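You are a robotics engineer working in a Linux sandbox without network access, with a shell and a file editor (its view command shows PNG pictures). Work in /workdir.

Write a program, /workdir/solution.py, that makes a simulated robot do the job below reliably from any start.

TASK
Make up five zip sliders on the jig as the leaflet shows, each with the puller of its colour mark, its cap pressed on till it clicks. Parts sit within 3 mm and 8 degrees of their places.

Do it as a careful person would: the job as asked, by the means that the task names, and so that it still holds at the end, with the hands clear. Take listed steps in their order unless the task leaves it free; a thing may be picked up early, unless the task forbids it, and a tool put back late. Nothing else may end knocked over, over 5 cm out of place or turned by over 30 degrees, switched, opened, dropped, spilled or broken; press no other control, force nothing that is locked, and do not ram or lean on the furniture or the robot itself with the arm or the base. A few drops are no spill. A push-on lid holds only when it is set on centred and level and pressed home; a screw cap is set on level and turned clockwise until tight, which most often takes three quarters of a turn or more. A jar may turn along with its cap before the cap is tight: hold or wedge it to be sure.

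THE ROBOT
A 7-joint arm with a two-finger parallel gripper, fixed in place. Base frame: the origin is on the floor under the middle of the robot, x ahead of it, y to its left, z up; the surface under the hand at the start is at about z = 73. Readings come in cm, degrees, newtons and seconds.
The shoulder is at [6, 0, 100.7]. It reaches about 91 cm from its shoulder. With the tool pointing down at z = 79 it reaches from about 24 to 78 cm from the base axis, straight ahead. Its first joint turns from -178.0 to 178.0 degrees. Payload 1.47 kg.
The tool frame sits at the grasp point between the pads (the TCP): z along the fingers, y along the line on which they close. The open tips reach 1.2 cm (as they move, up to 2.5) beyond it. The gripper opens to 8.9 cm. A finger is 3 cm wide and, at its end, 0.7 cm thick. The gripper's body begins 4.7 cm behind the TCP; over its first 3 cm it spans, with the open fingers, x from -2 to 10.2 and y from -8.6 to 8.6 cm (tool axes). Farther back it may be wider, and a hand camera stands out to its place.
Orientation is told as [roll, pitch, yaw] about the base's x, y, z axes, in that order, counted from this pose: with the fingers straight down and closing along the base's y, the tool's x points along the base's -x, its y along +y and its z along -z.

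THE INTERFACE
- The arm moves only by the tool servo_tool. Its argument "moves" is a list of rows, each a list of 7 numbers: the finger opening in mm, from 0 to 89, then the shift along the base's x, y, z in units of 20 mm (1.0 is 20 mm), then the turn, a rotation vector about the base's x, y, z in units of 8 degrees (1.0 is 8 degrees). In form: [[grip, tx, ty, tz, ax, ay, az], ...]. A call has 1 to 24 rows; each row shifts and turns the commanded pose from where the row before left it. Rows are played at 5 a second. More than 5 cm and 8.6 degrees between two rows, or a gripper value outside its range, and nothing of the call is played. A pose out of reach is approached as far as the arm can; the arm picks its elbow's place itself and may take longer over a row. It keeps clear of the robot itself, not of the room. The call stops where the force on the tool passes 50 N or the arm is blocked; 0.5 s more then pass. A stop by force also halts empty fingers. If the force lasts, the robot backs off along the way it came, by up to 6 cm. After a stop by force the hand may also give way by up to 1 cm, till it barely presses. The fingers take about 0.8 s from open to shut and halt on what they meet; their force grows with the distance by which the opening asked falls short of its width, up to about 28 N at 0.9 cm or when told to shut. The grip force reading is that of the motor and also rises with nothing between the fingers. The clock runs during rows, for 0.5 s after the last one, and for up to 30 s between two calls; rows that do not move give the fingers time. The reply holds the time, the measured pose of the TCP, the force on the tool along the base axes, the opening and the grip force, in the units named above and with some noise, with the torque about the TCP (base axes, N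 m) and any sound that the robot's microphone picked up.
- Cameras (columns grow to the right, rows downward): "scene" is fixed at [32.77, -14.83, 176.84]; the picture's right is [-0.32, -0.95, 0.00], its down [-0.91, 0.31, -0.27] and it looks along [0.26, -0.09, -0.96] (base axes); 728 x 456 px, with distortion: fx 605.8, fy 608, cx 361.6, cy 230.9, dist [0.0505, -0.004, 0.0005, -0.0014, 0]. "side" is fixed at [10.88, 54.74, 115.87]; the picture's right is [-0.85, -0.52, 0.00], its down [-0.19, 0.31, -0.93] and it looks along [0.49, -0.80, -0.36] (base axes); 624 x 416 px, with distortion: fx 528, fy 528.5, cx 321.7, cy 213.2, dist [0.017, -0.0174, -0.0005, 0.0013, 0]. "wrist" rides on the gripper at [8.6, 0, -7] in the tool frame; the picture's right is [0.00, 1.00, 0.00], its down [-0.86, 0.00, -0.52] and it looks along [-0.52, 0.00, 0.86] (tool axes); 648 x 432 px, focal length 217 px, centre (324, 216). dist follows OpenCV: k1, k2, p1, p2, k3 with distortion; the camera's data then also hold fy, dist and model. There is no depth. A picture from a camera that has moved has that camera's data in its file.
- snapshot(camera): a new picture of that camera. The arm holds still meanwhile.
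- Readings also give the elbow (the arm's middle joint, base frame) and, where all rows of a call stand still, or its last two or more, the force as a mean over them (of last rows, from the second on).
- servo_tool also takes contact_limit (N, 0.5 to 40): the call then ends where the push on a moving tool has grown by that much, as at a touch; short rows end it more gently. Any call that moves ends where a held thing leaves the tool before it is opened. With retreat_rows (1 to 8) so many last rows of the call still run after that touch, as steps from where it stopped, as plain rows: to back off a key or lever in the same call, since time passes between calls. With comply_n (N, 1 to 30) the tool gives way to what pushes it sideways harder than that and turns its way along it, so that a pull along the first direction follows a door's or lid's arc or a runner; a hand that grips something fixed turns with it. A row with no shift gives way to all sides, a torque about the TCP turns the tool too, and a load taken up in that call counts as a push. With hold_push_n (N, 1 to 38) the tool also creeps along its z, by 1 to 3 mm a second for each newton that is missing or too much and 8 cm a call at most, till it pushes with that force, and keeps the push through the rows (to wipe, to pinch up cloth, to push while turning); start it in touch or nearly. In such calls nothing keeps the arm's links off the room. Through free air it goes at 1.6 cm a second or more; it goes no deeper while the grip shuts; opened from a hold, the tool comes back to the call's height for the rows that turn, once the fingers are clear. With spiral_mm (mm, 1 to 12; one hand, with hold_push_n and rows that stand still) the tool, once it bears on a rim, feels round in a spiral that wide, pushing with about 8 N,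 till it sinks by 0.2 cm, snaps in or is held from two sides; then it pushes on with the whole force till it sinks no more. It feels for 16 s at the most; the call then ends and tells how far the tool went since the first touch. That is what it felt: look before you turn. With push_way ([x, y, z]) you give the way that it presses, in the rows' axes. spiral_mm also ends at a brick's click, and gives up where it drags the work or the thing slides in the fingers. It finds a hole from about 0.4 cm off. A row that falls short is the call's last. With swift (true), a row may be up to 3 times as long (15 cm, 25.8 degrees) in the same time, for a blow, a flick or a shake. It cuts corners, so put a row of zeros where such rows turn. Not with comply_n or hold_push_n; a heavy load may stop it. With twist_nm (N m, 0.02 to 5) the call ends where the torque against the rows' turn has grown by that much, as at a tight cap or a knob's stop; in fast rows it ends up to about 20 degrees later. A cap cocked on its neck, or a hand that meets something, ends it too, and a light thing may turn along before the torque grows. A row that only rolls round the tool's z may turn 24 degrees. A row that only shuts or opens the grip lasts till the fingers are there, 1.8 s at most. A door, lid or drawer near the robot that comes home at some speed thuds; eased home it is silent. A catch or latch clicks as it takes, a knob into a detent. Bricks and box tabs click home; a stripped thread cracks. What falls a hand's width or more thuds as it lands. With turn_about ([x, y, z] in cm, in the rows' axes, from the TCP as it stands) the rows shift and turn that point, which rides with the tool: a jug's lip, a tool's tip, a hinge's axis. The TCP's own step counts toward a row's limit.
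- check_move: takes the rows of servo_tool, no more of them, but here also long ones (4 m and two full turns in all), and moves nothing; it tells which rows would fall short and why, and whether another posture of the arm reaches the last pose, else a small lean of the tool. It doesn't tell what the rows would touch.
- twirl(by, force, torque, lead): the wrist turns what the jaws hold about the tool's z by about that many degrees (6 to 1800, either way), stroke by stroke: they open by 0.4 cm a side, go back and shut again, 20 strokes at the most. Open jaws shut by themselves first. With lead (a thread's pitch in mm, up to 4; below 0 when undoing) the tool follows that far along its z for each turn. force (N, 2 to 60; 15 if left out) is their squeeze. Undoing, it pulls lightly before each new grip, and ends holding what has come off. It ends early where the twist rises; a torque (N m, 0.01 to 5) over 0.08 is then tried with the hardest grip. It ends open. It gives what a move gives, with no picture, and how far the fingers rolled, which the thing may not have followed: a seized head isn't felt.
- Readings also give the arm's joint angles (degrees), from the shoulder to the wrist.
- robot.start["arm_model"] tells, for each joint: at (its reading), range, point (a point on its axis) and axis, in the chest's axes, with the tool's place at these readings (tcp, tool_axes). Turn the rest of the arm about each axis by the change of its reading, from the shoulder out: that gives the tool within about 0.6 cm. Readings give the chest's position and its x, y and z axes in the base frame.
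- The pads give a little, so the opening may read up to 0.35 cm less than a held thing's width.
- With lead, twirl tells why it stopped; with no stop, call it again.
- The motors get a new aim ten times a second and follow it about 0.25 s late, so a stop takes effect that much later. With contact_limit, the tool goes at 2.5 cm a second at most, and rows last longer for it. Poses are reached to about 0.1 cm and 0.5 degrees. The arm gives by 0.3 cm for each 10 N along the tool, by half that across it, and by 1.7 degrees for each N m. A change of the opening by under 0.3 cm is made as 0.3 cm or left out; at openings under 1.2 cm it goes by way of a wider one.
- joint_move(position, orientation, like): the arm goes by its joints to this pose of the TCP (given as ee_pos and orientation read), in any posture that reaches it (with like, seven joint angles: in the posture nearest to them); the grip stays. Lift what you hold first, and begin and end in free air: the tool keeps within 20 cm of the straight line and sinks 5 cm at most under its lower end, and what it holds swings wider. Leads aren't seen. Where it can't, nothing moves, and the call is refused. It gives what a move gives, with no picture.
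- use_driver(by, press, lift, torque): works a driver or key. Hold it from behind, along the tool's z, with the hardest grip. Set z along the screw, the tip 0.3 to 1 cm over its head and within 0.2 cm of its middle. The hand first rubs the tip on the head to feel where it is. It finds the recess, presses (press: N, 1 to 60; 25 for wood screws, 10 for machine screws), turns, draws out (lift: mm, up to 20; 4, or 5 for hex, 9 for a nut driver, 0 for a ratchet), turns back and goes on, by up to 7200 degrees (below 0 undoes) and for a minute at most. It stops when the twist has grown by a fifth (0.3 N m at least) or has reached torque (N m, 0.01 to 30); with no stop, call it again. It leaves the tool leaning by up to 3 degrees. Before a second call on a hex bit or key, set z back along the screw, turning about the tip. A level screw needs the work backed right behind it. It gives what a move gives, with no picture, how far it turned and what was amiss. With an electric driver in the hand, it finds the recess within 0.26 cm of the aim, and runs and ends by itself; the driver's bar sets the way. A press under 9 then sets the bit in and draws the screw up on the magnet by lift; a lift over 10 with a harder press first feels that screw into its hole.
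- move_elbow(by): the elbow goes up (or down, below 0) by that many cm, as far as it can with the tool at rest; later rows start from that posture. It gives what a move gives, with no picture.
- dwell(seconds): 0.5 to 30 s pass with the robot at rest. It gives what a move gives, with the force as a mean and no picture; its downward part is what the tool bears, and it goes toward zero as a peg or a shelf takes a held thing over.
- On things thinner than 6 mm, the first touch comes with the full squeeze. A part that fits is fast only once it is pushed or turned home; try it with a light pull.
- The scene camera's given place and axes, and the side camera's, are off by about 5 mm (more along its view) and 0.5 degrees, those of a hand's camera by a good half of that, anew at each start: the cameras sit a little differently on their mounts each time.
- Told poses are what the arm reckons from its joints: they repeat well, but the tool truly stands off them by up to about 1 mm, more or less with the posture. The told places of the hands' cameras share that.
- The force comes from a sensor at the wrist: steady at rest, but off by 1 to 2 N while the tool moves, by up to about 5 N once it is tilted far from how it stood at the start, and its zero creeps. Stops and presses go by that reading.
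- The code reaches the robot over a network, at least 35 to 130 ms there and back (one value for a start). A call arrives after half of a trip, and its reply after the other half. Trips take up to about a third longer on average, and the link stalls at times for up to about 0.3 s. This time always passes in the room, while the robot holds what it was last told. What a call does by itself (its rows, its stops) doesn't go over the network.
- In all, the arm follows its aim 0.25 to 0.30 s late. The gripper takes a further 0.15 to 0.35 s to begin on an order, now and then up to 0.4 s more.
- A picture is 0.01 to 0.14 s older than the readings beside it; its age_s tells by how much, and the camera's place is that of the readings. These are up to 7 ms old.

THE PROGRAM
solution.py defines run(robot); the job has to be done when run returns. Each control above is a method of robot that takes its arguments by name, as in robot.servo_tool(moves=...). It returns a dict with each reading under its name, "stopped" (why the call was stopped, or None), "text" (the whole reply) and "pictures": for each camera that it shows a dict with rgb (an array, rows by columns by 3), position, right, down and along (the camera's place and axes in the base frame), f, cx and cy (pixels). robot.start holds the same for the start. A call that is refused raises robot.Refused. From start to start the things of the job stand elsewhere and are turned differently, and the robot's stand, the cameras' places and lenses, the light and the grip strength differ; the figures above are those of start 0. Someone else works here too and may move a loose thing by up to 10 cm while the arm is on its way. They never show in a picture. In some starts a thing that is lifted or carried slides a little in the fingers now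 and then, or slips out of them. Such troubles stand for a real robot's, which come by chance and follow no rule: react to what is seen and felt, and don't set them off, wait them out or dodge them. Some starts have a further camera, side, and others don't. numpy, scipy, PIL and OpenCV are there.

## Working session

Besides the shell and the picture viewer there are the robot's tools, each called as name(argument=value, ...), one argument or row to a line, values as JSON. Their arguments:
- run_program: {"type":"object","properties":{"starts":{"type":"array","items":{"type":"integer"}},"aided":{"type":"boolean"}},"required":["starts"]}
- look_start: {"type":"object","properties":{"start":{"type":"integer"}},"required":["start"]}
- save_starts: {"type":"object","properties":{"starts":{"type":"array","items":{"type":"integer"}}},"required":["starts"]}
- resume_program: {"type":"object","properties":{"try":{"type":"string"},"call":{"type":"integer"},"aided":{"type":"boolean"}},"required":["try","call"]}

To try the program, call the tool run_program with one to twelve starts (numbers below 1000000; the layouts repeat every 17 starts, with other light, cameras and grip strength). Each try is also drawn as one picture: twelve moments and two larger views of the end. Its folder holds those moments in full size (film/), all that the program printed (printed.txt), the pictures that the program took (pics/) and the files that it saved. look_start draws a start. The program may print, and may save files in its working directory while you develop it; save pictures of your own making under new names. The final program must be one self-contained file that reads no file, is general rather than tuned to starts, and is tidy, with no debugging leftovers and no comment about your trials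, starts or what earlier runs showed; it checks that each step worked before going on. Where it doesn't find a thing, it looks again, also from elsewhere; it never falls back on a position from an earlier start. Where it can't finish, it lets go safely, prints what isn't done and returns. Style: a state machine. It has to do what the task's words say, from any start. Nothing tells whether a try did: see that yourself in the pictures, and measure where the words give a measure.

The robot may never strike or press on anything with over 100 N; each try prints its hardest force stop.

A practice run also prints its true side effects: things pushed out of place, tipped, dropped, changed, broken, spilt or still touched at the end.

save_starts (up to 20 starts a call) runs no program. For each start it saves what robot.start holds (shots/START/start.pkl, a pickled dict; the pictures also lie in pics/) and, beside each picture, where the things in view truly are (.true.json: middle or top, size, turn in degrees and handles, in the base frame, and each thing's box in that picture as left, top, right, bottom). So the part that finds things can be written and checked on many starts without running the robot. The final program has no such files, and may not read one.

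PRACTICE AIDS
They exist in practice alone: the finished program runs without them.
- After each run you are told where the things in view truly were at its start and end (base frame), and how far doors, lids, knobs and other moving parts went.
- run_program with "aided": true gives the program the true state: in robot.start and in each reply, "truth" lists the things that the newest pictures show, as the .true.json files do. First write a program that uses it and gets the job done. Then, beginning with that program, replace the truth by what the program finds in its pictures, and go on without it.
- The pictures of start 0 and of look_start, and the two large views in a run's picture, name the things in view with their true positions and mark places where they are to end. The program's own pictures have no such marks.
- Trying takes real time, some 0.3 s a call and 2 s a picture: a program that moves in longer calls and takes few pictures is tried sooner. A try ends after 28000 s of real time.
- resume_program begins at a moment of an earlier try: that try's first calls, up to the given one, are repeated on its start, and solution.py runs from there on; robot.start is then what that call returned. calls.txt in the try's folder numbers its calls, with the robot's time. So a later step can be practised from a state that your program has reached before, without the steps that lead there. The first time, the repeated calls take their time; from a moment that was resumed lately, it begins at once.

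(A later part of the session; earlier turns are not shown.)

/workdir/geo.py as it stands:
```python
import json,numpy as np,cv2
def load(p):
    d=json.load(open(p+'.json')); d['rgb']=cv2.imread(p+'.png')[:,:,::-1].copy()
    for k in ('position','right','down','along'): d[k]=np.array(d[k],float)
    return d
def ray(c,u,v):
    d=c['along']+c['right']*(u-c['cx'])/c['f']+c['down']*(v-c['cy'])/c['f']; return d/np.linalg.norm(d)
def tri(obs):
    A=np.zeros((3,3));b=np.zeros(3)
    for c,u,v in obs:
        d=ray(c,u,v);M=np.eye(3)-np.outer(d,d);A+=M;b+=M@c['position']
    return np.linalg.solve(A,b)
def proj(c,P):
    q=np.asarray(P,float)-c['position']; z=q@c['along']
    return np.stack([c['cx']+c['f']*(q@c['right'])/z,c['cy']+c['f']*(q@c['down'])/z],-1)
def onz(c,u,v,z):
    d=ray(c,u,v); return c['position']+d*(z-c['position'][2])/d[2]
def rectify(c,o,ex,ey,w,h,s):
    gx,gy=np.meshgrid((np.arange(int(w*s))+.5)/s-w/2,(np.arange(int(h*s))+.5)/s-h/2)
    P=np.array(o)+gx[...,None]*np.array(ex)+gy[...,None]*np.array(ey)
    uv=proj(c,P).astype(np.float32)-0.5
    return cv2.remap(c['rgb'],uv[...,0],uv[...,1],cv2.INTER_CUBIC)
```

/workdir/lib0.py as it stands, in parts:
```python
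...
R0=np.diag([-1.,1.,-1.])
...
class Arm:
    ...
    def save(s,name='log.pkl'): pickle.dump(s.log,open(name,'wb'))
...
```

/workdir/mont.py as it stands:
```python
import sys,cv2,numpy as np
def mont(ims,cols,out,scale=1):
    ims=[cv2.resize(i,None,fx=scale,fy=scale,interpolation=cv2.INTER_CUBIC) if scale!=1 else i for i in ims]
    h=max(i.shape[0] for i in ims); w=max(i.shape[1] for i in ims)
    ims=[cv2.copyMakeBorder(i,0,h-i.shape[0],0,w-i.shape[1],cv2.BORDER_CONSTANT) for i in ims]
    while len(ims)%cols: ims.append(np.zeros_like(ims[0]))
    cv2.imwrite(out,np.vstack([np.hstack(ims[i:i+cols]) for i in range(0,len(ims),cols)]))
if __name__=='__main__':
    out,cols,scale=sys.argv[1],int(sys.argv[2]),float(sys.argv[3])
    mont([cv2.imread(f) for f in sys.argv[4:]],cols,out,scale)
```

```bash
cd /workdir; python3 -c "
import cv2,glob
from mont import mont
from geo import *
F=sorted(glob.glob('runs/004_start0/pics/*side.png'))[1:]
ims=[]
for f in F:
    c=load(f[:-4]); n=np.array([23.95,33,101.3])-c['position']; n[2]=0; n/=np.linalg.norm(n)
    ims.append(rectify(c,[23.95,33,105.3],[n[1],-n[0],0],[0,0,-1],24,18,24)[:,:,::-1])
mont(ims,3,'v/a.png')
F=sorted(glob.glob('runs/004_start0/pics/*wrist.png'))[1:]
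print(F)
ims=[np.uint8(255*(cv2.imread(f)[150:,174:474]/255)**.6) for f in F[-7:-1]]
mont(ims,3,'v/b.png',1.8)
"
```

```text
['runs/004_start0/pics/005_wrist.png', 'runs/004_start0/pics/007_wrist.png', 'runs/004_start0/pics/009_wrist.png', 'runs/004_start0/pics/012_wrist.png', 'runs/004_start0/pics/014_wrist.png', 'runs/004_start0/pics/016_wrist.png', 'runs/004_start0/pics/019_wrist.png', 'runs/004_start0/pics/021_wrist.png', 'runs/004_start0/pics/024_wrist.png', 'runs/004_start0/pics/026_wrist.png', 'runs/004_start0/pics/029_wrist.png', 'runs/004_start0/pics/031_wrist.png', 'runs/004_start0/pics/034_wrist.png', 'runs/004_start0/pics/036_wrist.png', 'runs/004_start0/pics/042_wrist.png', 'runs/004_start0/pics/048_wrist.png', 'runs/004_start0/pics/054_wrist.png', 'runs/004_start0/pics/060_wrist.png', 'runs/004_start0/pics/066_wrist.png', 'runs/004_start0/pics/072_wrist.png', 'runs/004_start0/pics/078_wrist.png']
```

View /workdir/v/a.png

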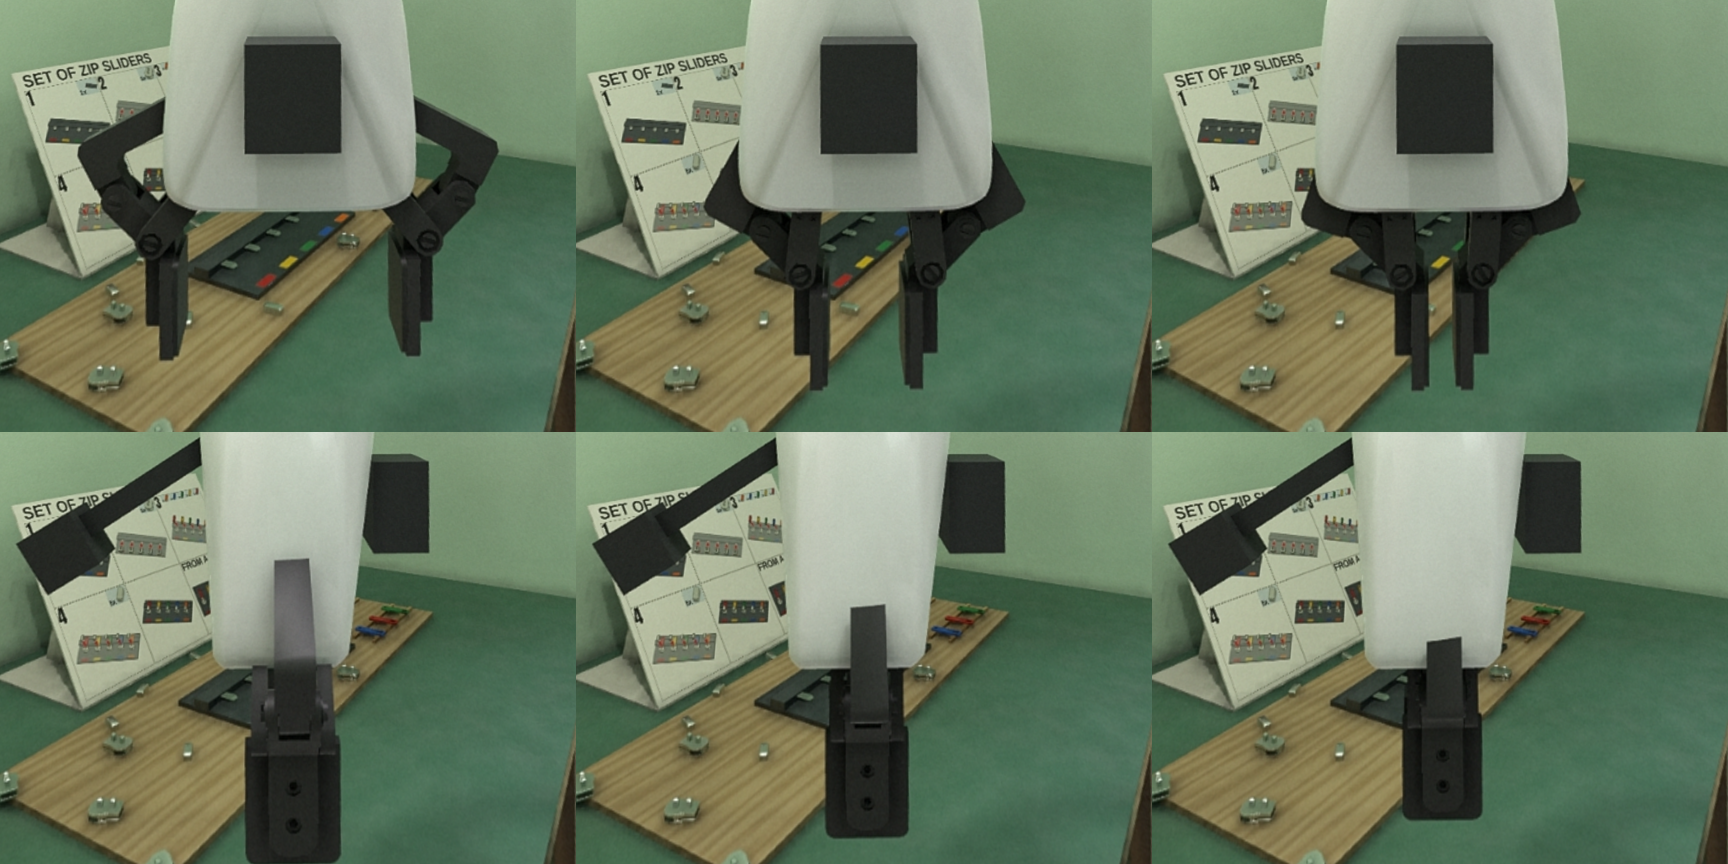

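View /workdir/v/b.png

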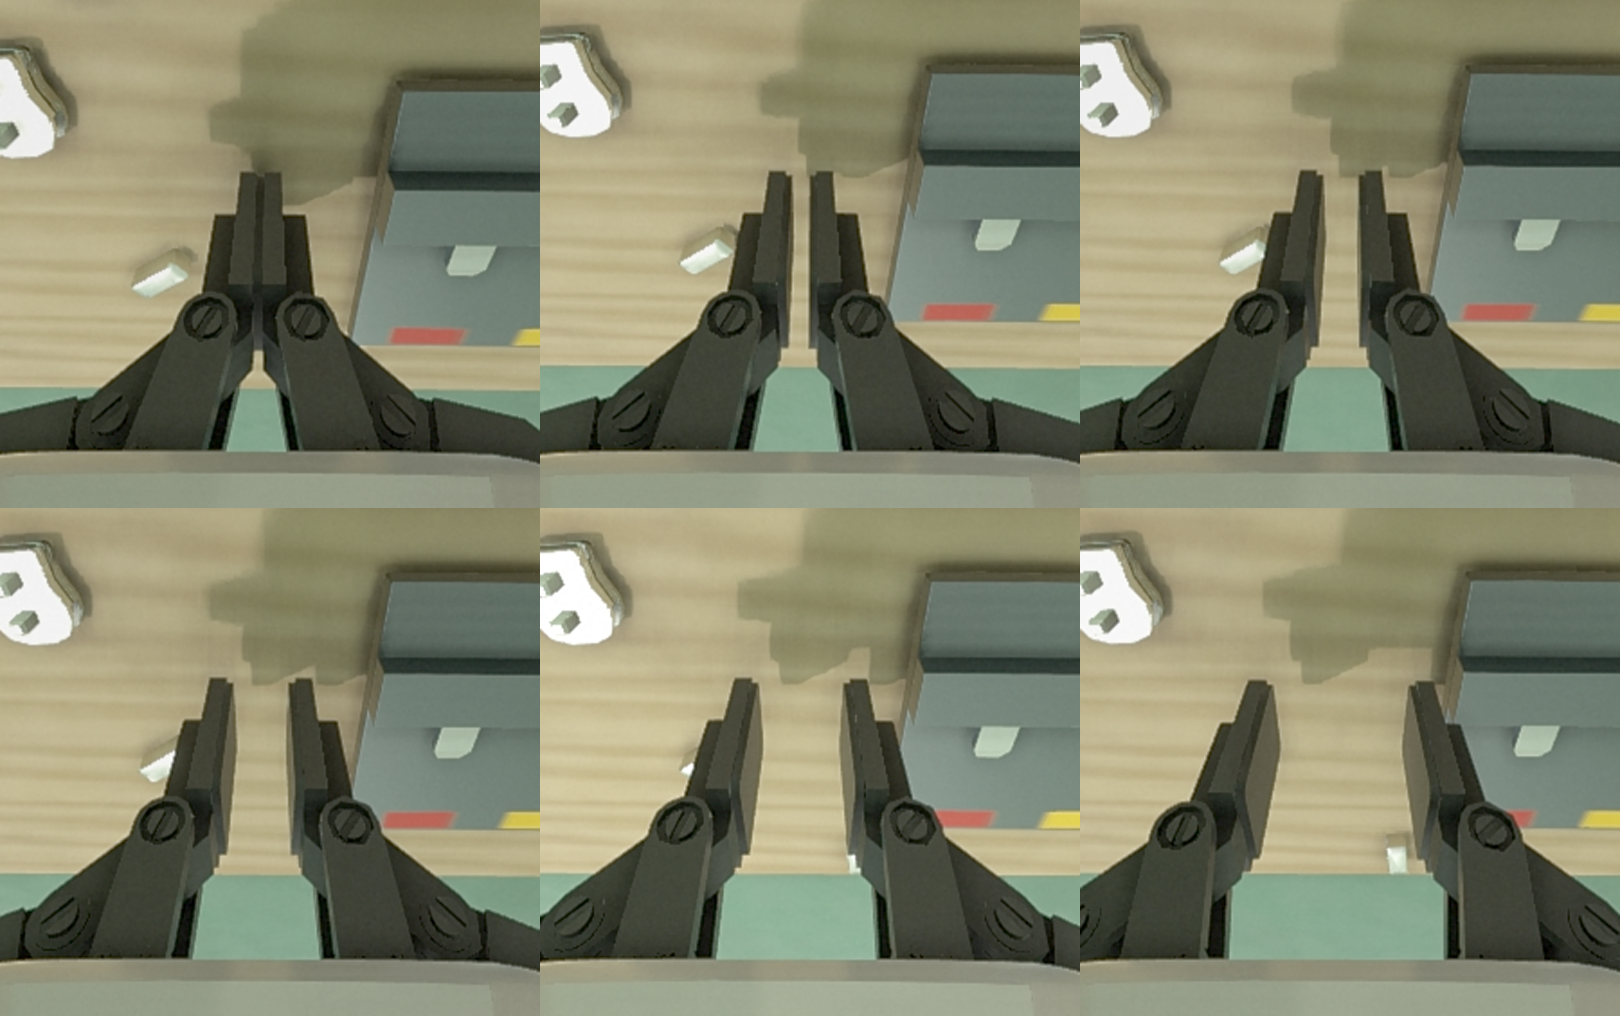

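```bash
cd /workdir; cat > ef.py <<'E'
import numpy as np,cv2,glob
from scipy.spatial.transform import Rotation as Rot
from scipy.optimize import least_squares
from geo import load
class View:
    def __init__(s,c):
        s.rgb=c['rgb']; s.img=c['rgb'].astype(np.float32)
        R=np.stack([c['right'],c['down'],c['along']],1); u,_,vt=np.linalg.svd(R); s.R0=u@vt
        s.p0=np.array(c['position'],float); s.f=c['f']; s.c=np.array([c['cx'],c['cy']])-.5
        s.mount(np.zeros(6))
    def mount(s,m):
        s.p=s.p0+s.R0@m[:3]; s.R=s.R0@Rot.from_rotvec(np.radians(m[3:6])).as_matrix(); return s
    def proj(s,P):
        q=(P-s.p)@s.R; return s.c+s.f*q[...,:2]/np.maximum(q[...,2:],.5)
    def ray(s,uv):
        uv=np.asarray(uv,float); d=np.concatenate([(uv-s.c)/s.f,np.ones(uv.shape[:-1]+(1,))],-1)@s.R.T; return d
    def onz(s,uv,z):
        d=s.ray(uv); return s.p+d*((z-s.p[2])/d[...,2:])
    def sample(s,uv,img=None):
        uv=uv.astype(np.float32); return cv2.remap(s.img if img is None else img,uv[...,0],uv[...,1],cv2.INTER_LINEAR,borderMode=cv2.BORDER_REPLICATE)
    def rect(s,o,ex,ey,w,h,sc):
        gx,gy=np.meshgrid((np.arange(int(w*sc))+.5)/sc-w/2,(np.arange(int(h*sc))+.5)/sc-h/2)
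        uv=s.proj(np.array(o)+gx[...,None]*np.array(ex)+gy[...,None]*np.array(ey)).astype(np.float32)
        return cv2.remap(s.rgb,uv[...,0],uv[...,1],cv2.INTER_CUBIC)
    def edges(s,P,T,L):
        uv=s.proj(P); t=s.proj(P+.01*T)-uv; t/=np.linalg.norm(t,axis=1,keepdims=True)+1e-9; n=np.stack([-t[:,1],t[:,0]],1)
        o=np.arange(-L-1,L+1.01,.25)
        g=uv[:,None]+o[None,:,None]*n[:,None]
        pr=sum(s.sample(g+k*t[:,None]) for k in(-1,0,1))/3
        d=np.linalg.norm(pr[:,6:]-pr[:,:-6],axis=2); o=o[3:-3]
        k=np.argmax((d*np.exp(-.5*(o/L)**2))[:,1:-1],1)+1; i=np.arange(len(k))
        w=np.maximum(d-.6*d[i,k][:,None],0)*(np.abs(o-o[k][:,None])<=1.5)
        off=(w*o).sum(1)/(w.sum(1)+1e-6)
        h,wd=s.img.shape[:2]
        ok=(uv[:,0]>5)&(uv[:,0]<wd-5)&(uv[:,1]>5)&(uv[:,1]<h-5)&(k>1)&(k<len(o)-2)
        return uv+off[:,None]*n,n,d[i,k]*ok
def views(run,idx=None):
    F=sorted(glob.glob(f'runs/{run}/pics/*wrist.png'))[1:]
    if idx is not None: F=[F[i] for i in idx]
    return [View(load(f[:-4])) for f in F]
def seg(a,b,n):
    a,b=np.array(a,float),np.array(b,float); t=(np.arange(n)+.5)[:,None]/n
    return np.hstack([a+(b-a)*t,np.tile((b-a)/np.linalg.norm(b-a),(n,1))])
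def fingermask(v):
    m=np.zeros(v.img.shape[:2],np.uint8)
    for sg in(1,-1):
        cv2.fillPoly(m,[np.int32([(324+sg*x,y) for x,y in((90,255),(112,255),(175,340),(324,400),(324,432),(0,432),(0,395),(115,395),(72,305))])],1)
    return m
E
cat > cal1.py <<'E'
from ef import *
names='mx0 mx1 mw pitch tw tz tx tipw tipx tipz barx barz plx ply'.split()
g0=np.array([-6.2,-4.95,1.6,5.68,.7,.68,.1,.45,-.5,.55,1.5,1.0,6.5,14.5])
def model(g):
    mx0,mx1,mw,pitch,tw,tz,tx,tipw,tipx,tipz,barx,barz,plx,ply=g; E=[];K=[]
    def add(k,*a): e=seg(*a);E.append(e);K.extend([k]*len(e))
    for i in range(-2,3):
        y=i*pitch
        for x in(mx0,mx1): add(0,(x,y-1.3,0),(x,y+1.3,0),6)
        for s in(1,-1):
            add(1,(mx0+.2,y+s*mw,0),(mx1-.2,y+s*mw,0),3)
            add(2,(tx+.15,y+s*tw,tz),(1.1,y+s*tw,tz),4)
            add(3,(tx,y+s*tw,tz),(tipx,y+s*tipw,tipz),2)
        add(4,(tipx,y-tipw*.7,tipz),(tipx,y+tipw*.7,tipz),3)
    add(5,(-plx,-14,0),(-plx,14,0),20);add(5,(plx,-14,0),(plx,14,0),20)
    for s in(1,-1): add(6,(-6,s*ply,0),(1,s*ply,0),8)
    return np.vstack(E),np.array(K)
def place(E,j):
    R=Rot.from_euler('z',j[3],degrees=True).as_matrix(); return E[:,:3]@R.T+j[:3],E[:,3:]@R.T
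def fit(V,x,free,Ls=(6,4,3,2,2)):
    fm=fingermask(V[0])
    for L in Ls:
        E,K=model(x[10:]);P,T=place(E,x[6:10]);obs=[]
        for v in V:
            v.mount(x[:6]);q,n,st=v.edges(P,T,L); uv=np.clip(q.astype(int),0,[647,431])
            ok=(st>15)&(fm[uv[:,1],uv[:,0]]==0)
            c=v.p-x[6:9]
            ok&=~((K==5)&(np.sign(E[:,0])*c[0]>6.5))&~((K==6)&(np.sign(E[:,1])*c[1]>14.5))
            obs.append((ok,q[ok],n[ok]))
        def res(z,split=False):
            y=x.copy();y[free]=z;P,_=place(model(y[10:])[0],y[6:10])
            r=[((v.mount(y[:6]).proj(P[ok])-q)*n).sum(1) for v,(ok,q,n) in zip(V,obs)]
            return r if split else np.concatenate(r)
        s=least_squares(res,x[free],loss='cauchy',f_scale=L/6);x=x.copy();x[free]=s.x
    return x,res(s.x,True),obs,K
if __name__=='__main__':
    np.set_printoptions(precision=3,suppress=True,linewidth=150)
    V=views('004_start0',range(14));V2=views('002_start0',[6,7,8]);V3=views('003_start0',[6,7,8,9])
    x=np.r_[np.zeros(6),59.4,-22.5,74.7,0,g0]
    x,r,obs,K=fit(V,x,np.arange(10),(10,8,6,4));print(x[:10])
    fr=np.r_[0:20]
    x,r,obs,K=fit(V,x,fr);print(x[:10],dict(zip(names,x[10:].round(3))))
    print([round(np.median(abs(a)),2) for a in r])
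    for v in V+V2+V3:
        y,r,obs,K=fit([v],x,np.arange(6,10),(5,3,2,2)); print(v.p0,y[6:10]-x[6:10],np.median(abs(r[0])).round(2),len(r[0]),[round(float(np.median(abs(r[0][K[obs[0][0]]==k]))),2) for k in range(7)])
    np.save('cal0.npy',x)
E
python3 cal1.py 2>/dev/null
```

```text
[  0.208  -0.443  -0.     -0.274   0.287  -0.381  59.26  -22.394  74.48    0.068]
[  0.227  -0.379   0.043  -0.241   0.21   -0.374  59.35  -22.397  74.566   0.07 ] {'mx0': np.float64(-6.3), 'mx1': np.float64(-5.023), 'mw': np.float64(1.574), 'pitch': np.float64(5.627), 'tw': np.float64(0.702), 'tz': np.float64(0.671), 'tx': np.float64(-0.231), 'tipw': np.float64(0.431), 'tipx': np.float64(-0.738), 'tipz': np.float64(0.553), 'barx': np.float64(1.5), 'barz': np.float64(1.0), 'plx': np.float64(6.5), 'ply': np.float64(14.5)}
[np.float64(0.22), np.float64(0.31), np.float64(0.34), np.float64(0.37), np.float64(0.24), np.float64(0.26), np.float64(0.25), np.float64(0.24), np.float64(0.31), np.float64(0.21), np.float64(0.17), np.float64(0.26), np.float64(0.22), np.float64(0.18)]
[ 64.5  -22.5   93.02] [ 0.004  0.012 -0.012  0.022] 0.18 218 [0.18, 0.23, 0.11, 0.05, 0.1, 0.54, 0.12]
[ 61.52 -22.52  87.06] [ 0.021 -0.01  -0.007 -0.004] 0.14 195 [0.18, 0.19, 0.1, 0.04, 0.09, 0.27, 0.13]
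[ 61.5  -14.05  87.08] [ 0.01  -0.033  0.02   0.028] 0.16 168 [0.17, 0.35, 0.13, 0.12, 0.06, 0.39, 0.13]
[ 61.49 -31.01  87.07] [ 0.011  0.049  0.017 -0.016] 0.19 171 [0.13, 0.41, 0.11, 0.06, 0.17, 0.42, 0.44]
[ 68.53 -22.47  87.02] [-0.031  0.01  -0.001  0.003] 0.13 160 [0.18, 0.42, 0.05, 0.09, 0.06, 0.63, 0.13]
[ 62.47 -28.07  89.04] [ 0.001 -0.018 -0.001  0.008] 0.18 191 [0.15, 0.3, 0.11, 0.1, 0.08, 0.65, 0.58]
[ 55.88 -31.1   88.95] [ 0.014  0.011 -0.036 -0.024] 0.16 199 [0.15, 0.23, 0.14, 0.17, 0.18, 0.41, 0.08]
[ 48.4  -26.81  88.98] [ 0.009  0.    -0.015 -0.031] 0.22 176 [0.16, 0.52, 0.12, 0.15, 0.36, 0.66, 0.12]
[ 61.4  -29.12  88.96] [-0.024 -0.013 -0.009  0.005] 0.17 184 [0.13, 0.31, 0.18, 0.1, 0.05, 0.29, 0.4]
[ 62.46 -16.98  89.  ] [-0.02   0.001 -0.018 -0.011] 0.17 189 [0.22, 0.35, 0.08, 0.05, 0.04, 0.25, 0.16]
[ 55.92 -13.82  88.99] [ 0.004 -0.001 -0.001 -0.005] 0.16 194 [0.16, 0.34, 0.09, 0.14, 0.1, 0.38, 0.2]
[ 64.48 -22.47  89.  ] [-0.039 -0.    -0.005  0.036] 0.13 217 [0.12, 0.24, 0.09, 0.06, 0.08, 0.69, 0.13]
[ 62.76 -22.53  90.02] [ 0.015  0.005  0.024 -0.026] 0.16 170 [0.15, 0.08, 0.14, 0.08, 0.05, 0.55, 0.33]
[ 62.34 -22.46  84.65] [0.002 0.006 0.001 0.015] 0.18 186 [0.18, 0.32, 0.12, 0.14, 0.05, 0.5, 0.4]
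[ 50.41 -21.92  92.94] [-0.011 -0.006 -0.024  0.008] 0.14 201 [0.09, 0.3, 0.08, 0.06, 0.28, 0.56, 0.11]
[ 50.34 -21.97  87.  ] [-0.     0.006  0.015 -0.046] 0.15 190 [0.11, 0.31, 0.08, 0.15, 0.41, 0.68, 0.07]
[ 52.35 -16.95  85.48] [ 0.    -0.027  0.01  -0.017] 0.16 162 [0.17, 0.49, 0.08, 0.09, 0.28, 0.89, 0.32]
[ 55.45 -22.46  80.49] [-0.008 -0.01   0.054  0.029] 0.21 65 [nan, nan, 0.15, 0.19, 0.06, 0.82, nan]
[ 55.42 -20.01  80.47] [-0.019 -0.032  0.017 -0.005] 0.2 70 [nan, nan, 0.14, 0.15, 0.04, 0.86, nan]
[ 59.47 -27.    80.46] [-0.045  0.013  0.007 -0.076] 0.18 116 [0.15, 0.75, 0.13, 0.06, 0.71, 0.18, 0.44]
[ 60.39 -38.99  80.42] [-0.052  0.089  0.006 -0.013] 0.15 150 [0.14, 0.81, 0.12, 0.1, 0.71, 0.13, 0.11]
```

```bash
cd /workdir; cat > m1.py <<'E'
from ef import *
from mont import mont
x=np.load('cal0.npy')
V3=[v.mount(x[:6]) for v in views('003_start0')]
V2=[v.mount(x[:6]) for v in views('002_start0')]
def grid(im,sc):
    im=im[:,:,::-1].copy();h,w=im.shape[:2]
    for k in np.arange(-5,5.1,.5):
        c=(0,0,255) if k==0 else (255,0,0)
        X=int(w/2+k*sc);Y=int(h/2+k*sc)
        if 0<=X<w: im[::6,X]=c
        if 0<=Y<h: im[Y,::6]=c
    return im
a=np.radians(11);ex=np.array([np.cos(a),np.sin(a),0]);ey=np.array([-np.sin(a),np.cos(a),0])
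ims=[grid(v.rect([49.6,-27.1,z],ex,-ey,4.4,3.4,120),120) for z in(74.75,75.55,73.77) for v in (V3[10],V3[11],V3[12])]
mont(ims,3,'v/a.png')
a=np.radians(7);ex=np.array([np.cos(a),np.sin(a),0]);ey=np.array([-np.sin(a),np.cos(a),0])
ims=[grid(v.rect([49.9,-6.8,z],ex,-ey,4.4,2.4,120),120) for z in(74.67,73.77) for v in (V3[13],V3[14],V3[15])]
ims+=[grid(v.rect([52.7+dx,-42.9,74.87],[1,0,0],[0,-1,0],4.4,2.4,120),120) for v,dx in ((V3[16],-1),(V3[16],1),(V2[9],-1))]
mont(ims,3,'v/b.png')
E
python3 m1.py
```

```text
(no output)
```

View /workdir/v/a.png

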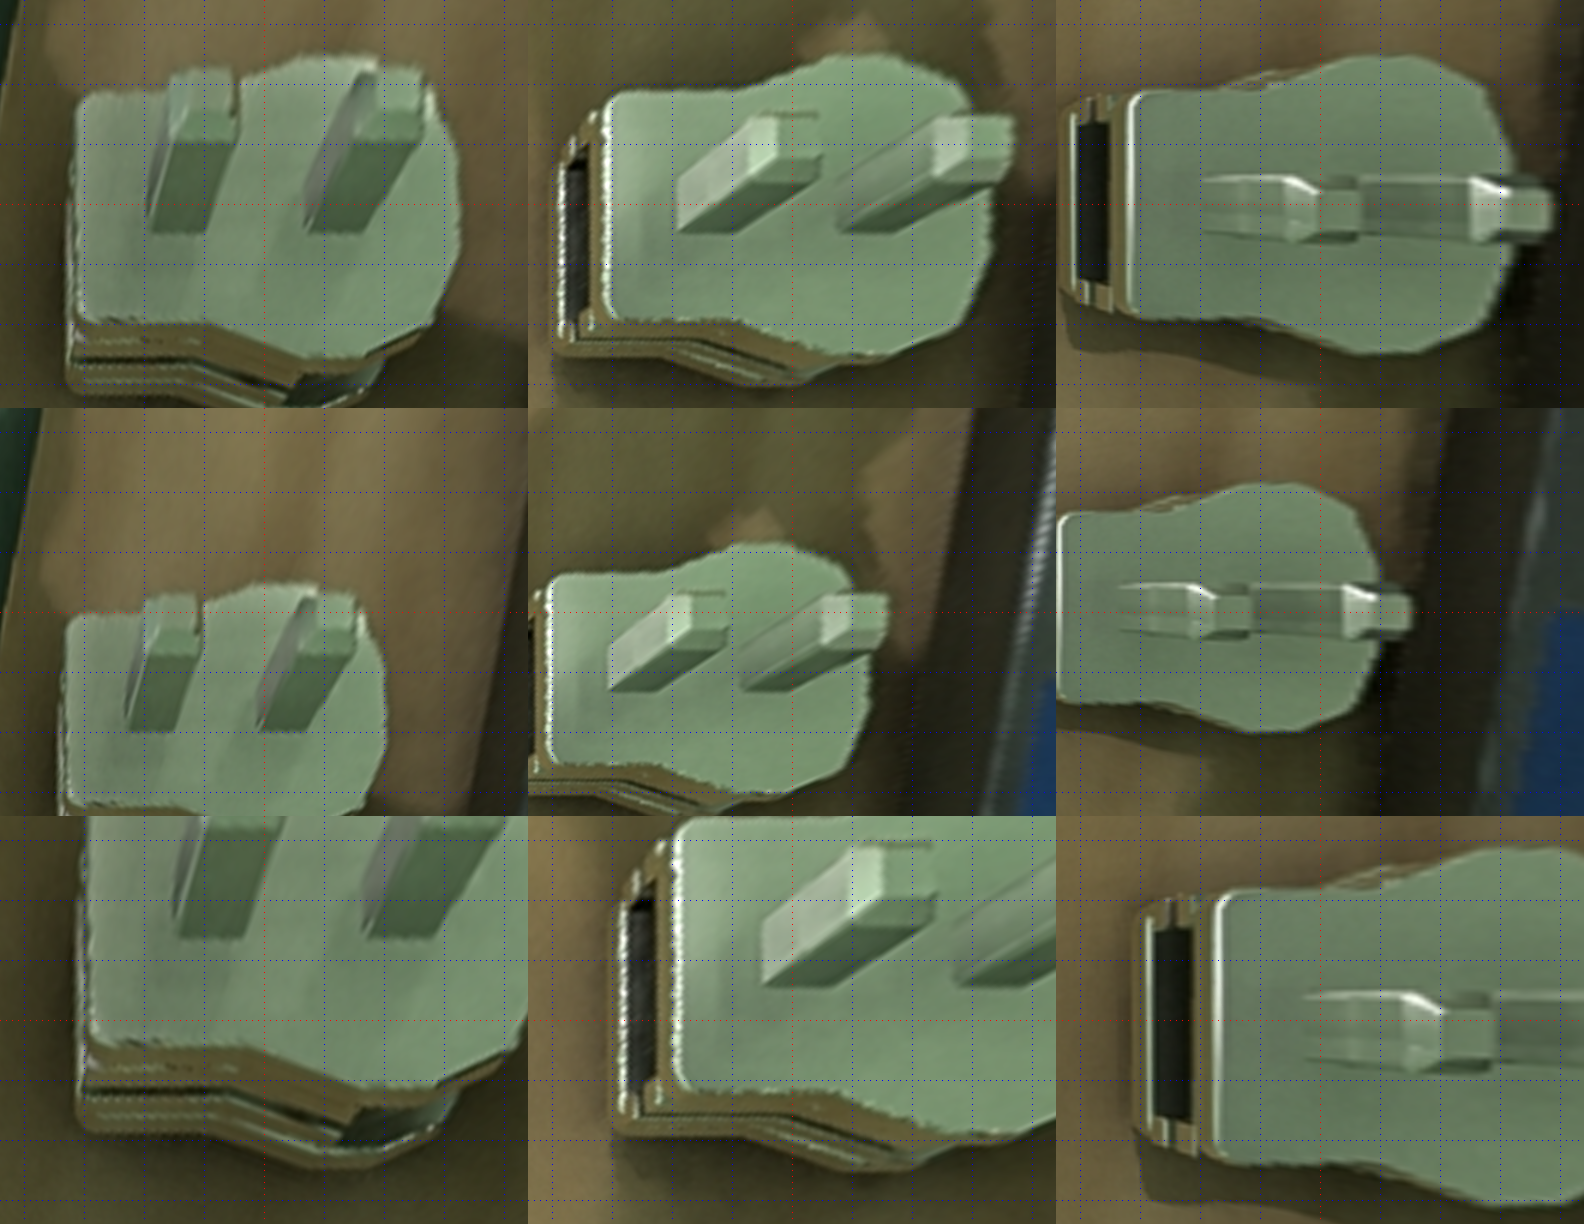

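View /workdir/v/b.png

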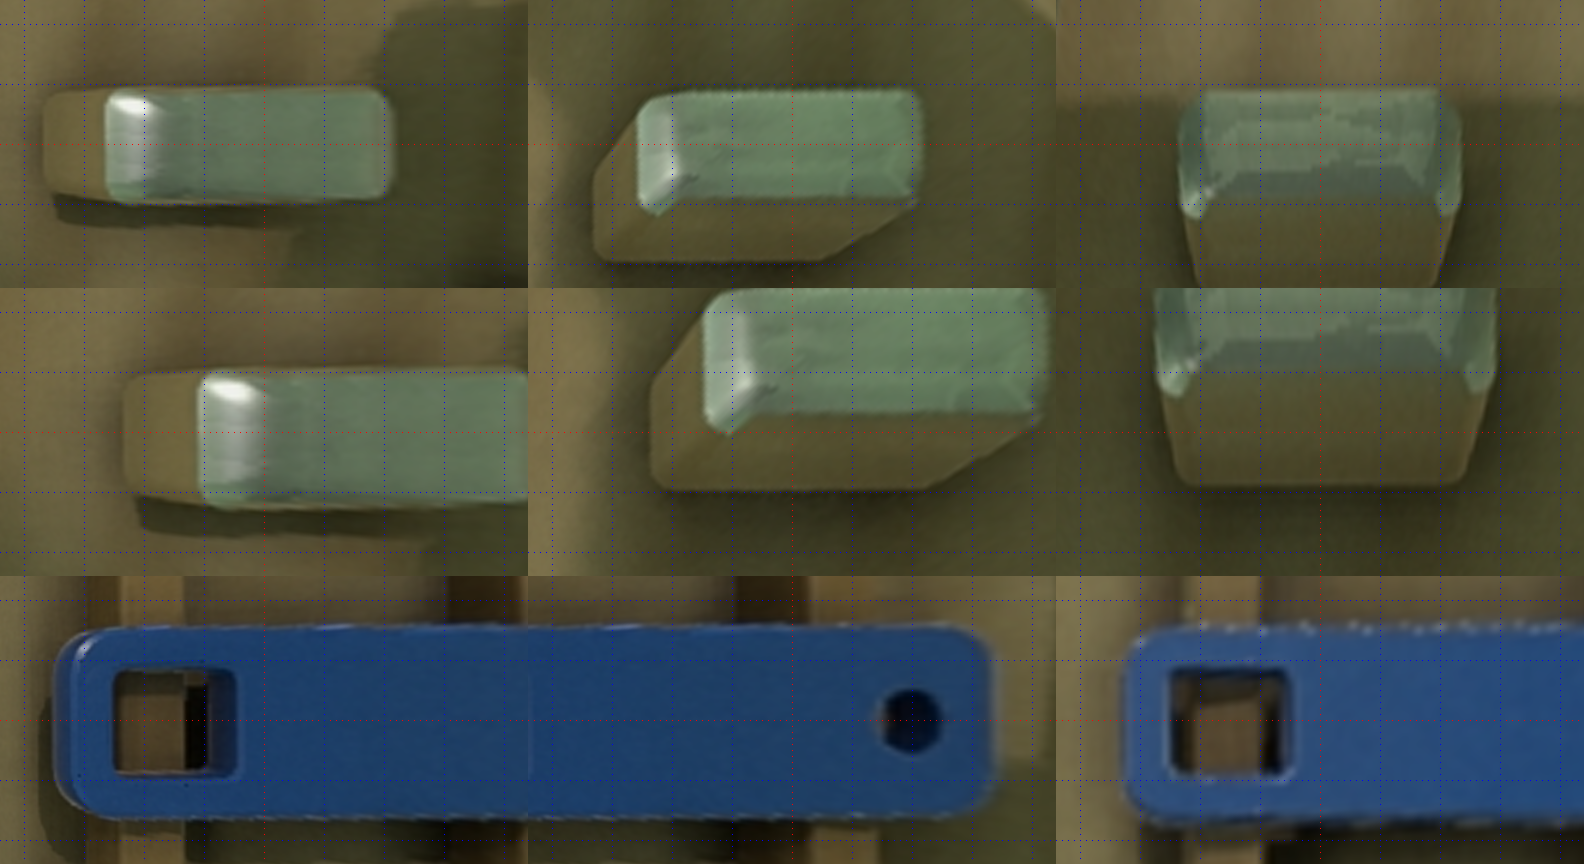

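```bash
cd /workdir; cat > lib1.py <<'E'
import numpy as np, cv2, pickle, math
from scipy.spatial.transform import Rotation as Rot
R0=np.diag([-1.,1.,-1.])
def tool_R(o): return Rot.from_euler('xyz',o,degrees=True).as_matrix()@R0
def rz(a): return Rot.from_euler('z',a,degrees=True).as_matrix()
def ry(a): return Rot.from_euler('y',a,degrees=True).as_matrix()
def rx(a): return Rot.from_euler('x',a,degrees=True).as_matrix()
def split(R,p):
    q=Rot.from_matrix(R@R0).as_quat(); yaw=2*math.degrees(math.atan2(q[2],q[3]))
    az=math.degrees(math.atan2(p[1],p[0]-6)); yaw=(yaw-az)%360+az
    return yaw,Rot.from_matrix(R@R0@rz(-yaw)).as_rotvec()
TIP=2.48
class Arm:
    def __init__(s,robot):
        s.r=robot; s.grip=min(89,robot.start.get('opening',8.9)*10); s.note(robot.start,'start')
    def note(s,l,tag):
        s.last=l; s.p=np.array(l['ee_pos'],float); s.R=tool_R(l['orientation'])
        extra=[x for x in l['text'].split('\n') if x.split(':')[0] not in('t','ee_pos','orientation','contact_force','moment','opening','grip_force','joint angles','elbow','chest position','chest axes',"joints allow a turn about the tool's z of")]
        print(tag,l['t'],l['ee_pos'],l['orientation'],'F',l['contact_force'],'o',l['opening'],l['grip_force'],l['stopped'] or '',extra or '')
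        return l
    def play(s,rows,tag='',**kw):
        for i in range(0,len(rows),24):
            l=s.note(s.r.servo_tool(moves=[[float(v) for v in r] for r in rows[i:i+24]],**kw),tag)
        return l
    def go(s,p,R=None,grip=None,step=4.5,still=0,**kw):
        if R is None: R=s.R
        if grip is not None: s.grip=grip
        p=np.array(p,float); y0,t0=split(s.R,s.p); y1,t1=split(R,p)
        n=max(1,int(math.ceil(max(np.linalg.norm(p-s.p)/step,(abs(y1-y0)+np.degrees(np.linalg.norm(t1-t0)))/8.2))))
        Rs=[Rot.from_rotvec(t0+(t1-t0)*k/n)*Rot.from_euler('z',y0+(y1-y0)*k/n,degrees=True) for k in range(n+1)]
        rows=[[s.grip,*((p-s.p)/n/2),*((Rs[k+1]*Rs[k].inv()).as_rotvec(degrees=True)/8)] for k in range(n)]
        return s.play(rows+[[s.grip,0,0,0,0,0,0]]*still,'go%s'%np.round(p,2),**kw)
    def rel(s,d,n=1,still=0,**kw):
        return s.play([[s.grip,*(np.array(d)/n/2),0,0,0]]*n+[[s.grip,0,0,0,0,0,0]]*still,'rel%s'%list(d),**kw)
    def jaw(s,g,still=0):
        s.grip=g; return s.play([[g,0,0,0,0,0,0]]*(1+still),'jaw%g'%g)
    def snap(s,cam='wrist'):
        return s.r.snapshot(camera=cam)
    def home(s,p):
        az=math.degrees(math.atan2(p[1],p[0]-6))
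        s.note(s.r.joint_move(position=[float(v) for v in p],orientation=[0,0,180],like=[az,0,0,105,0,70,az]),'home')
def D(yaw,pit=0): return rz(yaw)@ry(pit)@R0
def show(r,names):
    for t in r.get('truth',[]):
        if any(n in t['name'] for n in names) and 55<t['centre'][0]<66 and -37<t['centre'][1]<-8: print('   T',{k:v for k,v in t.items() if k not in('box','size')})
E
cat > e1.py <<'E'
def run(robot):
    a=Arm(robot)
    a.home([45,-20,95])
    J=np.array([59.35,-22.40,74.6]); B=73.8
    S=np.array([49.62,-27.12,0])+rz(11)@[-.04,0,0]
    a.go(S+[0,0,80],D(11),grip=16); a.go(S+[0,0,B+1+TIP+.6],D(11)); a.snap()
    a.rel([0,0,-1],10,contact_limit=1.5); a.rel([0,0,.08]); a.jaw(0,2); a.snap()
    a.rel([0,0,3]); a.snap()
    a.go(J+[-3,0,1+TIP+1],D(180)); a.go(J+[-2.8,0,1+TIP+.5],D(180)); a.snap()
    a.rel([0,0,-1],10,contact_limit=1.5); a.rel([0,0,.04]); show(a.snap(),['zip'])
    a.go([J[0]-2.4,J[1],a.p[2]],D(180),still=1)
    for k in range(12):
        l=a.rel([.25,0,0],1,still=1)
        if l['contact_force'][0]<-12: break
    show(a.snap(),['zip'])
    a.rel([-.15,0,0],1,still=2)
    a.rel([-.1,0,0],1,still=2)
    a.jaw(14); a.rel([0,0,3]); show(a.snap(),['zip'])
    # puller
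    P=np.array([52.72,-54.8,0]); 
    a.go(a.p+[0,0,2]);a.go(P+[0.6,0,80],D(182),grip=28); a.go(P+[0.6,0,74.3+TIP],D(182)); a.snap(); a.jaw(0,2); a.rel([0,0,3]); a.snap()
    x=J[0]-.1+.7+1.73+.6
    a.go([x,J[1],80.5],D(180)); a.go([x,J[1],J[2]+1+TIP+1.0],D(180)); a.snap()
    a.rel([0,0,-1.5],10,contact_limit=1.5); show(a.snap(),['zip','pul']); a.jaw(24); a.rel([0,0,3]); show(a.snap(),['zip','pul'])
    C=np.array([49.92,-6.82,0])
    a.go(C+[0,0,81],D(187),grip=22); a.go(C+[0,0,B+.25+TIP],D(187)); a.snap(); a.jaw(0,2); a.rel([0,0,3]); a.snap()
    x=J[0]-.1+.04
    a.go([x,J[1],81],D(180)); a.go([x,J[1],J[2]+1.8+.25+TIP+.3],D(180)); a.snap()
    for k in range(12):
        l=a.rel([0,0,-.15],1,still=1)
        if l['contact_force'][2]>25: break
    show(a.snap(),['zip','pul','cap'])
    a.jaw(20); a.rel([0,0,3]); show(a.snap(),['zip','pul','cap'])
    R=D(100,-25); a.go(a.p+[0,0,4],R); a.go(np.array([59.5,-28,81])-R@[8.6,0,-7],R,grip=89); a.snap(); a.rel([0,0,8],2)
E
cat lib1.py e1.py > solution.py
```

```text
(no output)
```

run_program(
  starts=[0],
  aided=true,
)

```text
start 0: the program ran to its end; ended at 90 s after 79 calls; force stops 0; side effects: none; picture: runs/005_start0/film.png
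truly, at the start (base frame, cm): zip slider middle [65.1, 3.3, 74.8], turned -85.0 degrees; red enamel puller middle [52.7, -48.9, 74.8], turned -87.0 degrees; zip slider middle [48.0, 15.5, 74.6], turned -29.0 degrees; yellow enamel puller middle [63.7, -43.5, 74.8], turned -91.0 degrees; zip slider middle [69.7, 14.7, 74.8], turned 62.0 degrees; green enamel puller middle [52.7, -54.9, 74.8], turned -88.0 degrees; zip slider middle [49.6, -27.2, 74.8], turned 101.0 degrees; blue enamel puller middle [52.7, -43.0, 74.8], turned -90.0 degrees; zip slider middle [57.7, 12.1, 74.8], turned 120.0 degrees; orange enamel puller middle [63.7, -50.4, 74.8], turned -88.0 degrees; slider cap middle [72.4, -8.2, 74.3], turned -156.0 degrees; slider cap middle [69.6, 0.1, 74.3], turned -112.0 degrees; slider cap middle [57.3, 0.0, 74.3], turned 38.0 degrees; slider cap middle [74.3, -22.0, 73.4], turned 64.0 degrees; slider cap middle [49.9, -6.9, 74.3], turned 97.0 degrees; slider jig middle [59.3, -22.5, 74.8], turned -90.0 degrees
truly, at the end (base frame, cm): zip slider middle [65.1, 3.3, 74.8], turned -85.0 degrees; red enamel puller middle [52.7, -48.9, 74.8], turned -87.0 degrees; zip slider middle [48.0, 15.5, 74.6], turned -29.0 degrees; yellow enamel puller middle [63.7, -43.5, 74.8], turned -91.0 degrees; zip slider middle [69.7, 14.7, 74.8], turned 62.0 degrees; green enamel puller middle [61.6, -22.4, 75.9], turned -92.0 degrees; zip slider middle [59.2, -22.5, 75.6], turned -91.0 degrees; blue enamel puller middle [52.7, -43.0, 74.8], turned -90.0 degrees; zip slider middle [57.7, 12.1, 74.8], turned 120.0 degrees; orange enamel puller middle [63.7, -50.4, 74.8], turned -88.0 degrees; slider cap middle [72.4, -8.2, 74.3], turned -156.0 degrees; slider cap middle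 [69.6, 0.1, 74.3], turned -112.0 degrees; slider cap middle [57.3, 0.0, 74.3], turned 38.0 degrees; slider cap middle [74.3, -22.0, 73.4], turned 64.0 degrees; slider cap middle [59.3, -22.5, 76.6], turned 90.0 degrees; slider jig middle [59.5, -22.5, 74.8], turned -90.0 degrees
.1, 0.1] o 1.01 27.8  
go[ 59.29 -22.4   79.43] 67.0 [59.39, -22.37, 79.48] [-0.1, 0.1, 179.8] F [-0.1, 0.0, -0.1] o 1.01 27.9  
rel[0, 0, -0.15] 68.9 [59.23, -22.32, 79.22] [-0.1, 0.0, 179.8] F [-0.1, 0.0, 0.2] o 1.01 27.9  
rel[0, 0, -0.15] 70.0 [59.24, -22.31, 79.14] [-0.1, 0.1, 179.8] F [0.1, 0.0, 0.1] o 1.01 28.2  
rel[0, 0, -0.15] 71.0 [59.26, -22.33, 78.96] [0.0, 0.1, 179.8] F [0.3, -0.4, 1.0] o 1.01 27.9  
rel[0, 0, -0.15] 72.0 [59.28, -22.35, 78.94] [0.0, 0.1, 179.8] F [-0.9, 0.0, 3.7] o 1.01 28.1  
rel[0, 0, -0.15] 73.1 [59.31, -22.37, 78.94] [0.0, 0.1, 179.8] F [-1.6, 0.4, 5.5] o 1.01 27.8  
rel[0, 0, -0.15] 74.1 [59.31, -22.37, 78.94] [0.0, 0.2, 179.8] F [-1.3, 0.4, 6.7] o 1.01 28.1  
rel[0, 0, -0.15] 75.2 [59.33, -22.38, 78.94] [0.0, 0.2, 179.8] F [-2.8, 1.0, 10.0] o 1.01 27.8  
rel[0, 0, -0.15] 76.2 [59.36, -22.39, 78.93] [0.0, 0.1, 179.8] F [-3.5, 1.3, 11.6] o 1.01 27.5  
rel[0, 0, -0.15] 77.2 [59.39, -22.41, 78.95] [0.0, 0.1, 179.8] F [-5.0, 1.9, 15.0] o 1.01 27.3  
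rel[0, 0, -0.15] 78.3 [59.39, -22.42, 78.94] [0.1, 0.2, 179.8] F [-4.4, 1.7, 16.0] o 1.01 27.9  
rel[0, 0, -0.15] 79.3 [59.4, -22.44, 78.93] [0.1, 0.1, 179.8] F [-5.0, 2.1, 17.8] o 1.01 28.0  
rel[0, 0, -0.15] 80.3 [59.42, -22.45, 78.91] [0.5, 0.1, 179.6] F [-7.1, 2.1, 21.1] o 1.01 28.2  
   T {'name': 'green enamel puller', 'centre': [61.6, -22.4, 75.9], 'yaw': -92.0, 'tilt': 0, 'foot_top_z': [75.7, 76.1]}
   T {'name': 'zip slider', 'centre': [59.2, -22.5, 75.6], 'yaw': -91.0, 'tilt': 0, 'foot_top_z': [74.7, 76.5]}
   T {'name': 'slider cap', 'centre': [59.4, -22.5, 76.7], 'yaw': 90.0, 'tilt': 1, 'foot_top_z': [76.2, 77.2]}
jaw20 82.8 [59.42, -22.43, 78.72] [0.1, 0.1, 179.8] F [0.0, 0.1, 0.3] o 1.99 0.1  ['mean force: [0.02, -0.02, 0.51]', 'heard: snap']
rel[0, 0, 3] 83.6 [59.22, -22.33, 80.55] [0.1, 0.1, 179.8] F [0.0, 0.0, 0.3] o 1.99 0.0  
   T {'name': 'green enamel puller', 'centre': [61.6, -22.4, 75.9], 'yaw': -92.0, 'tilt': 0, 'foot_top_z': [75.7, 76.1]}
   T {'name': 'zip slider', 'centre': [59.2, -22.5, 75.6], 'yaw': -91.0, 'tilt': 0, 'foot_top_z': [74.7, 76.5]}
   T {'name': 'slider cap', 'centre': [59.3, -22.5, 76.6], 'yaw': 90.0, 'tilt': 0, 'foot_top_z': [76.1, 77.0]}
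go[ 59.22 -22.33  84.55] 86.9 [59.26, -22.37, 84.67] [0.0, -25.1, 99.7] F [0.1, 0.2, 0.0] o 1.99 0.1  
go[ 57.63 -17.41  78.29] 88.6 [57.61, -17.39, 78.24] [0.2, -24.9, 100.2] F [0.1, 0.0, 0.0] o 8.87 0.1  
rel[0, 0, 8] 89.8 [57.64, -17.31, 86.18] [0.2, -24.8, 100.1] F [-0.2, -0.1, -0.4] o 8.87 0.0
```

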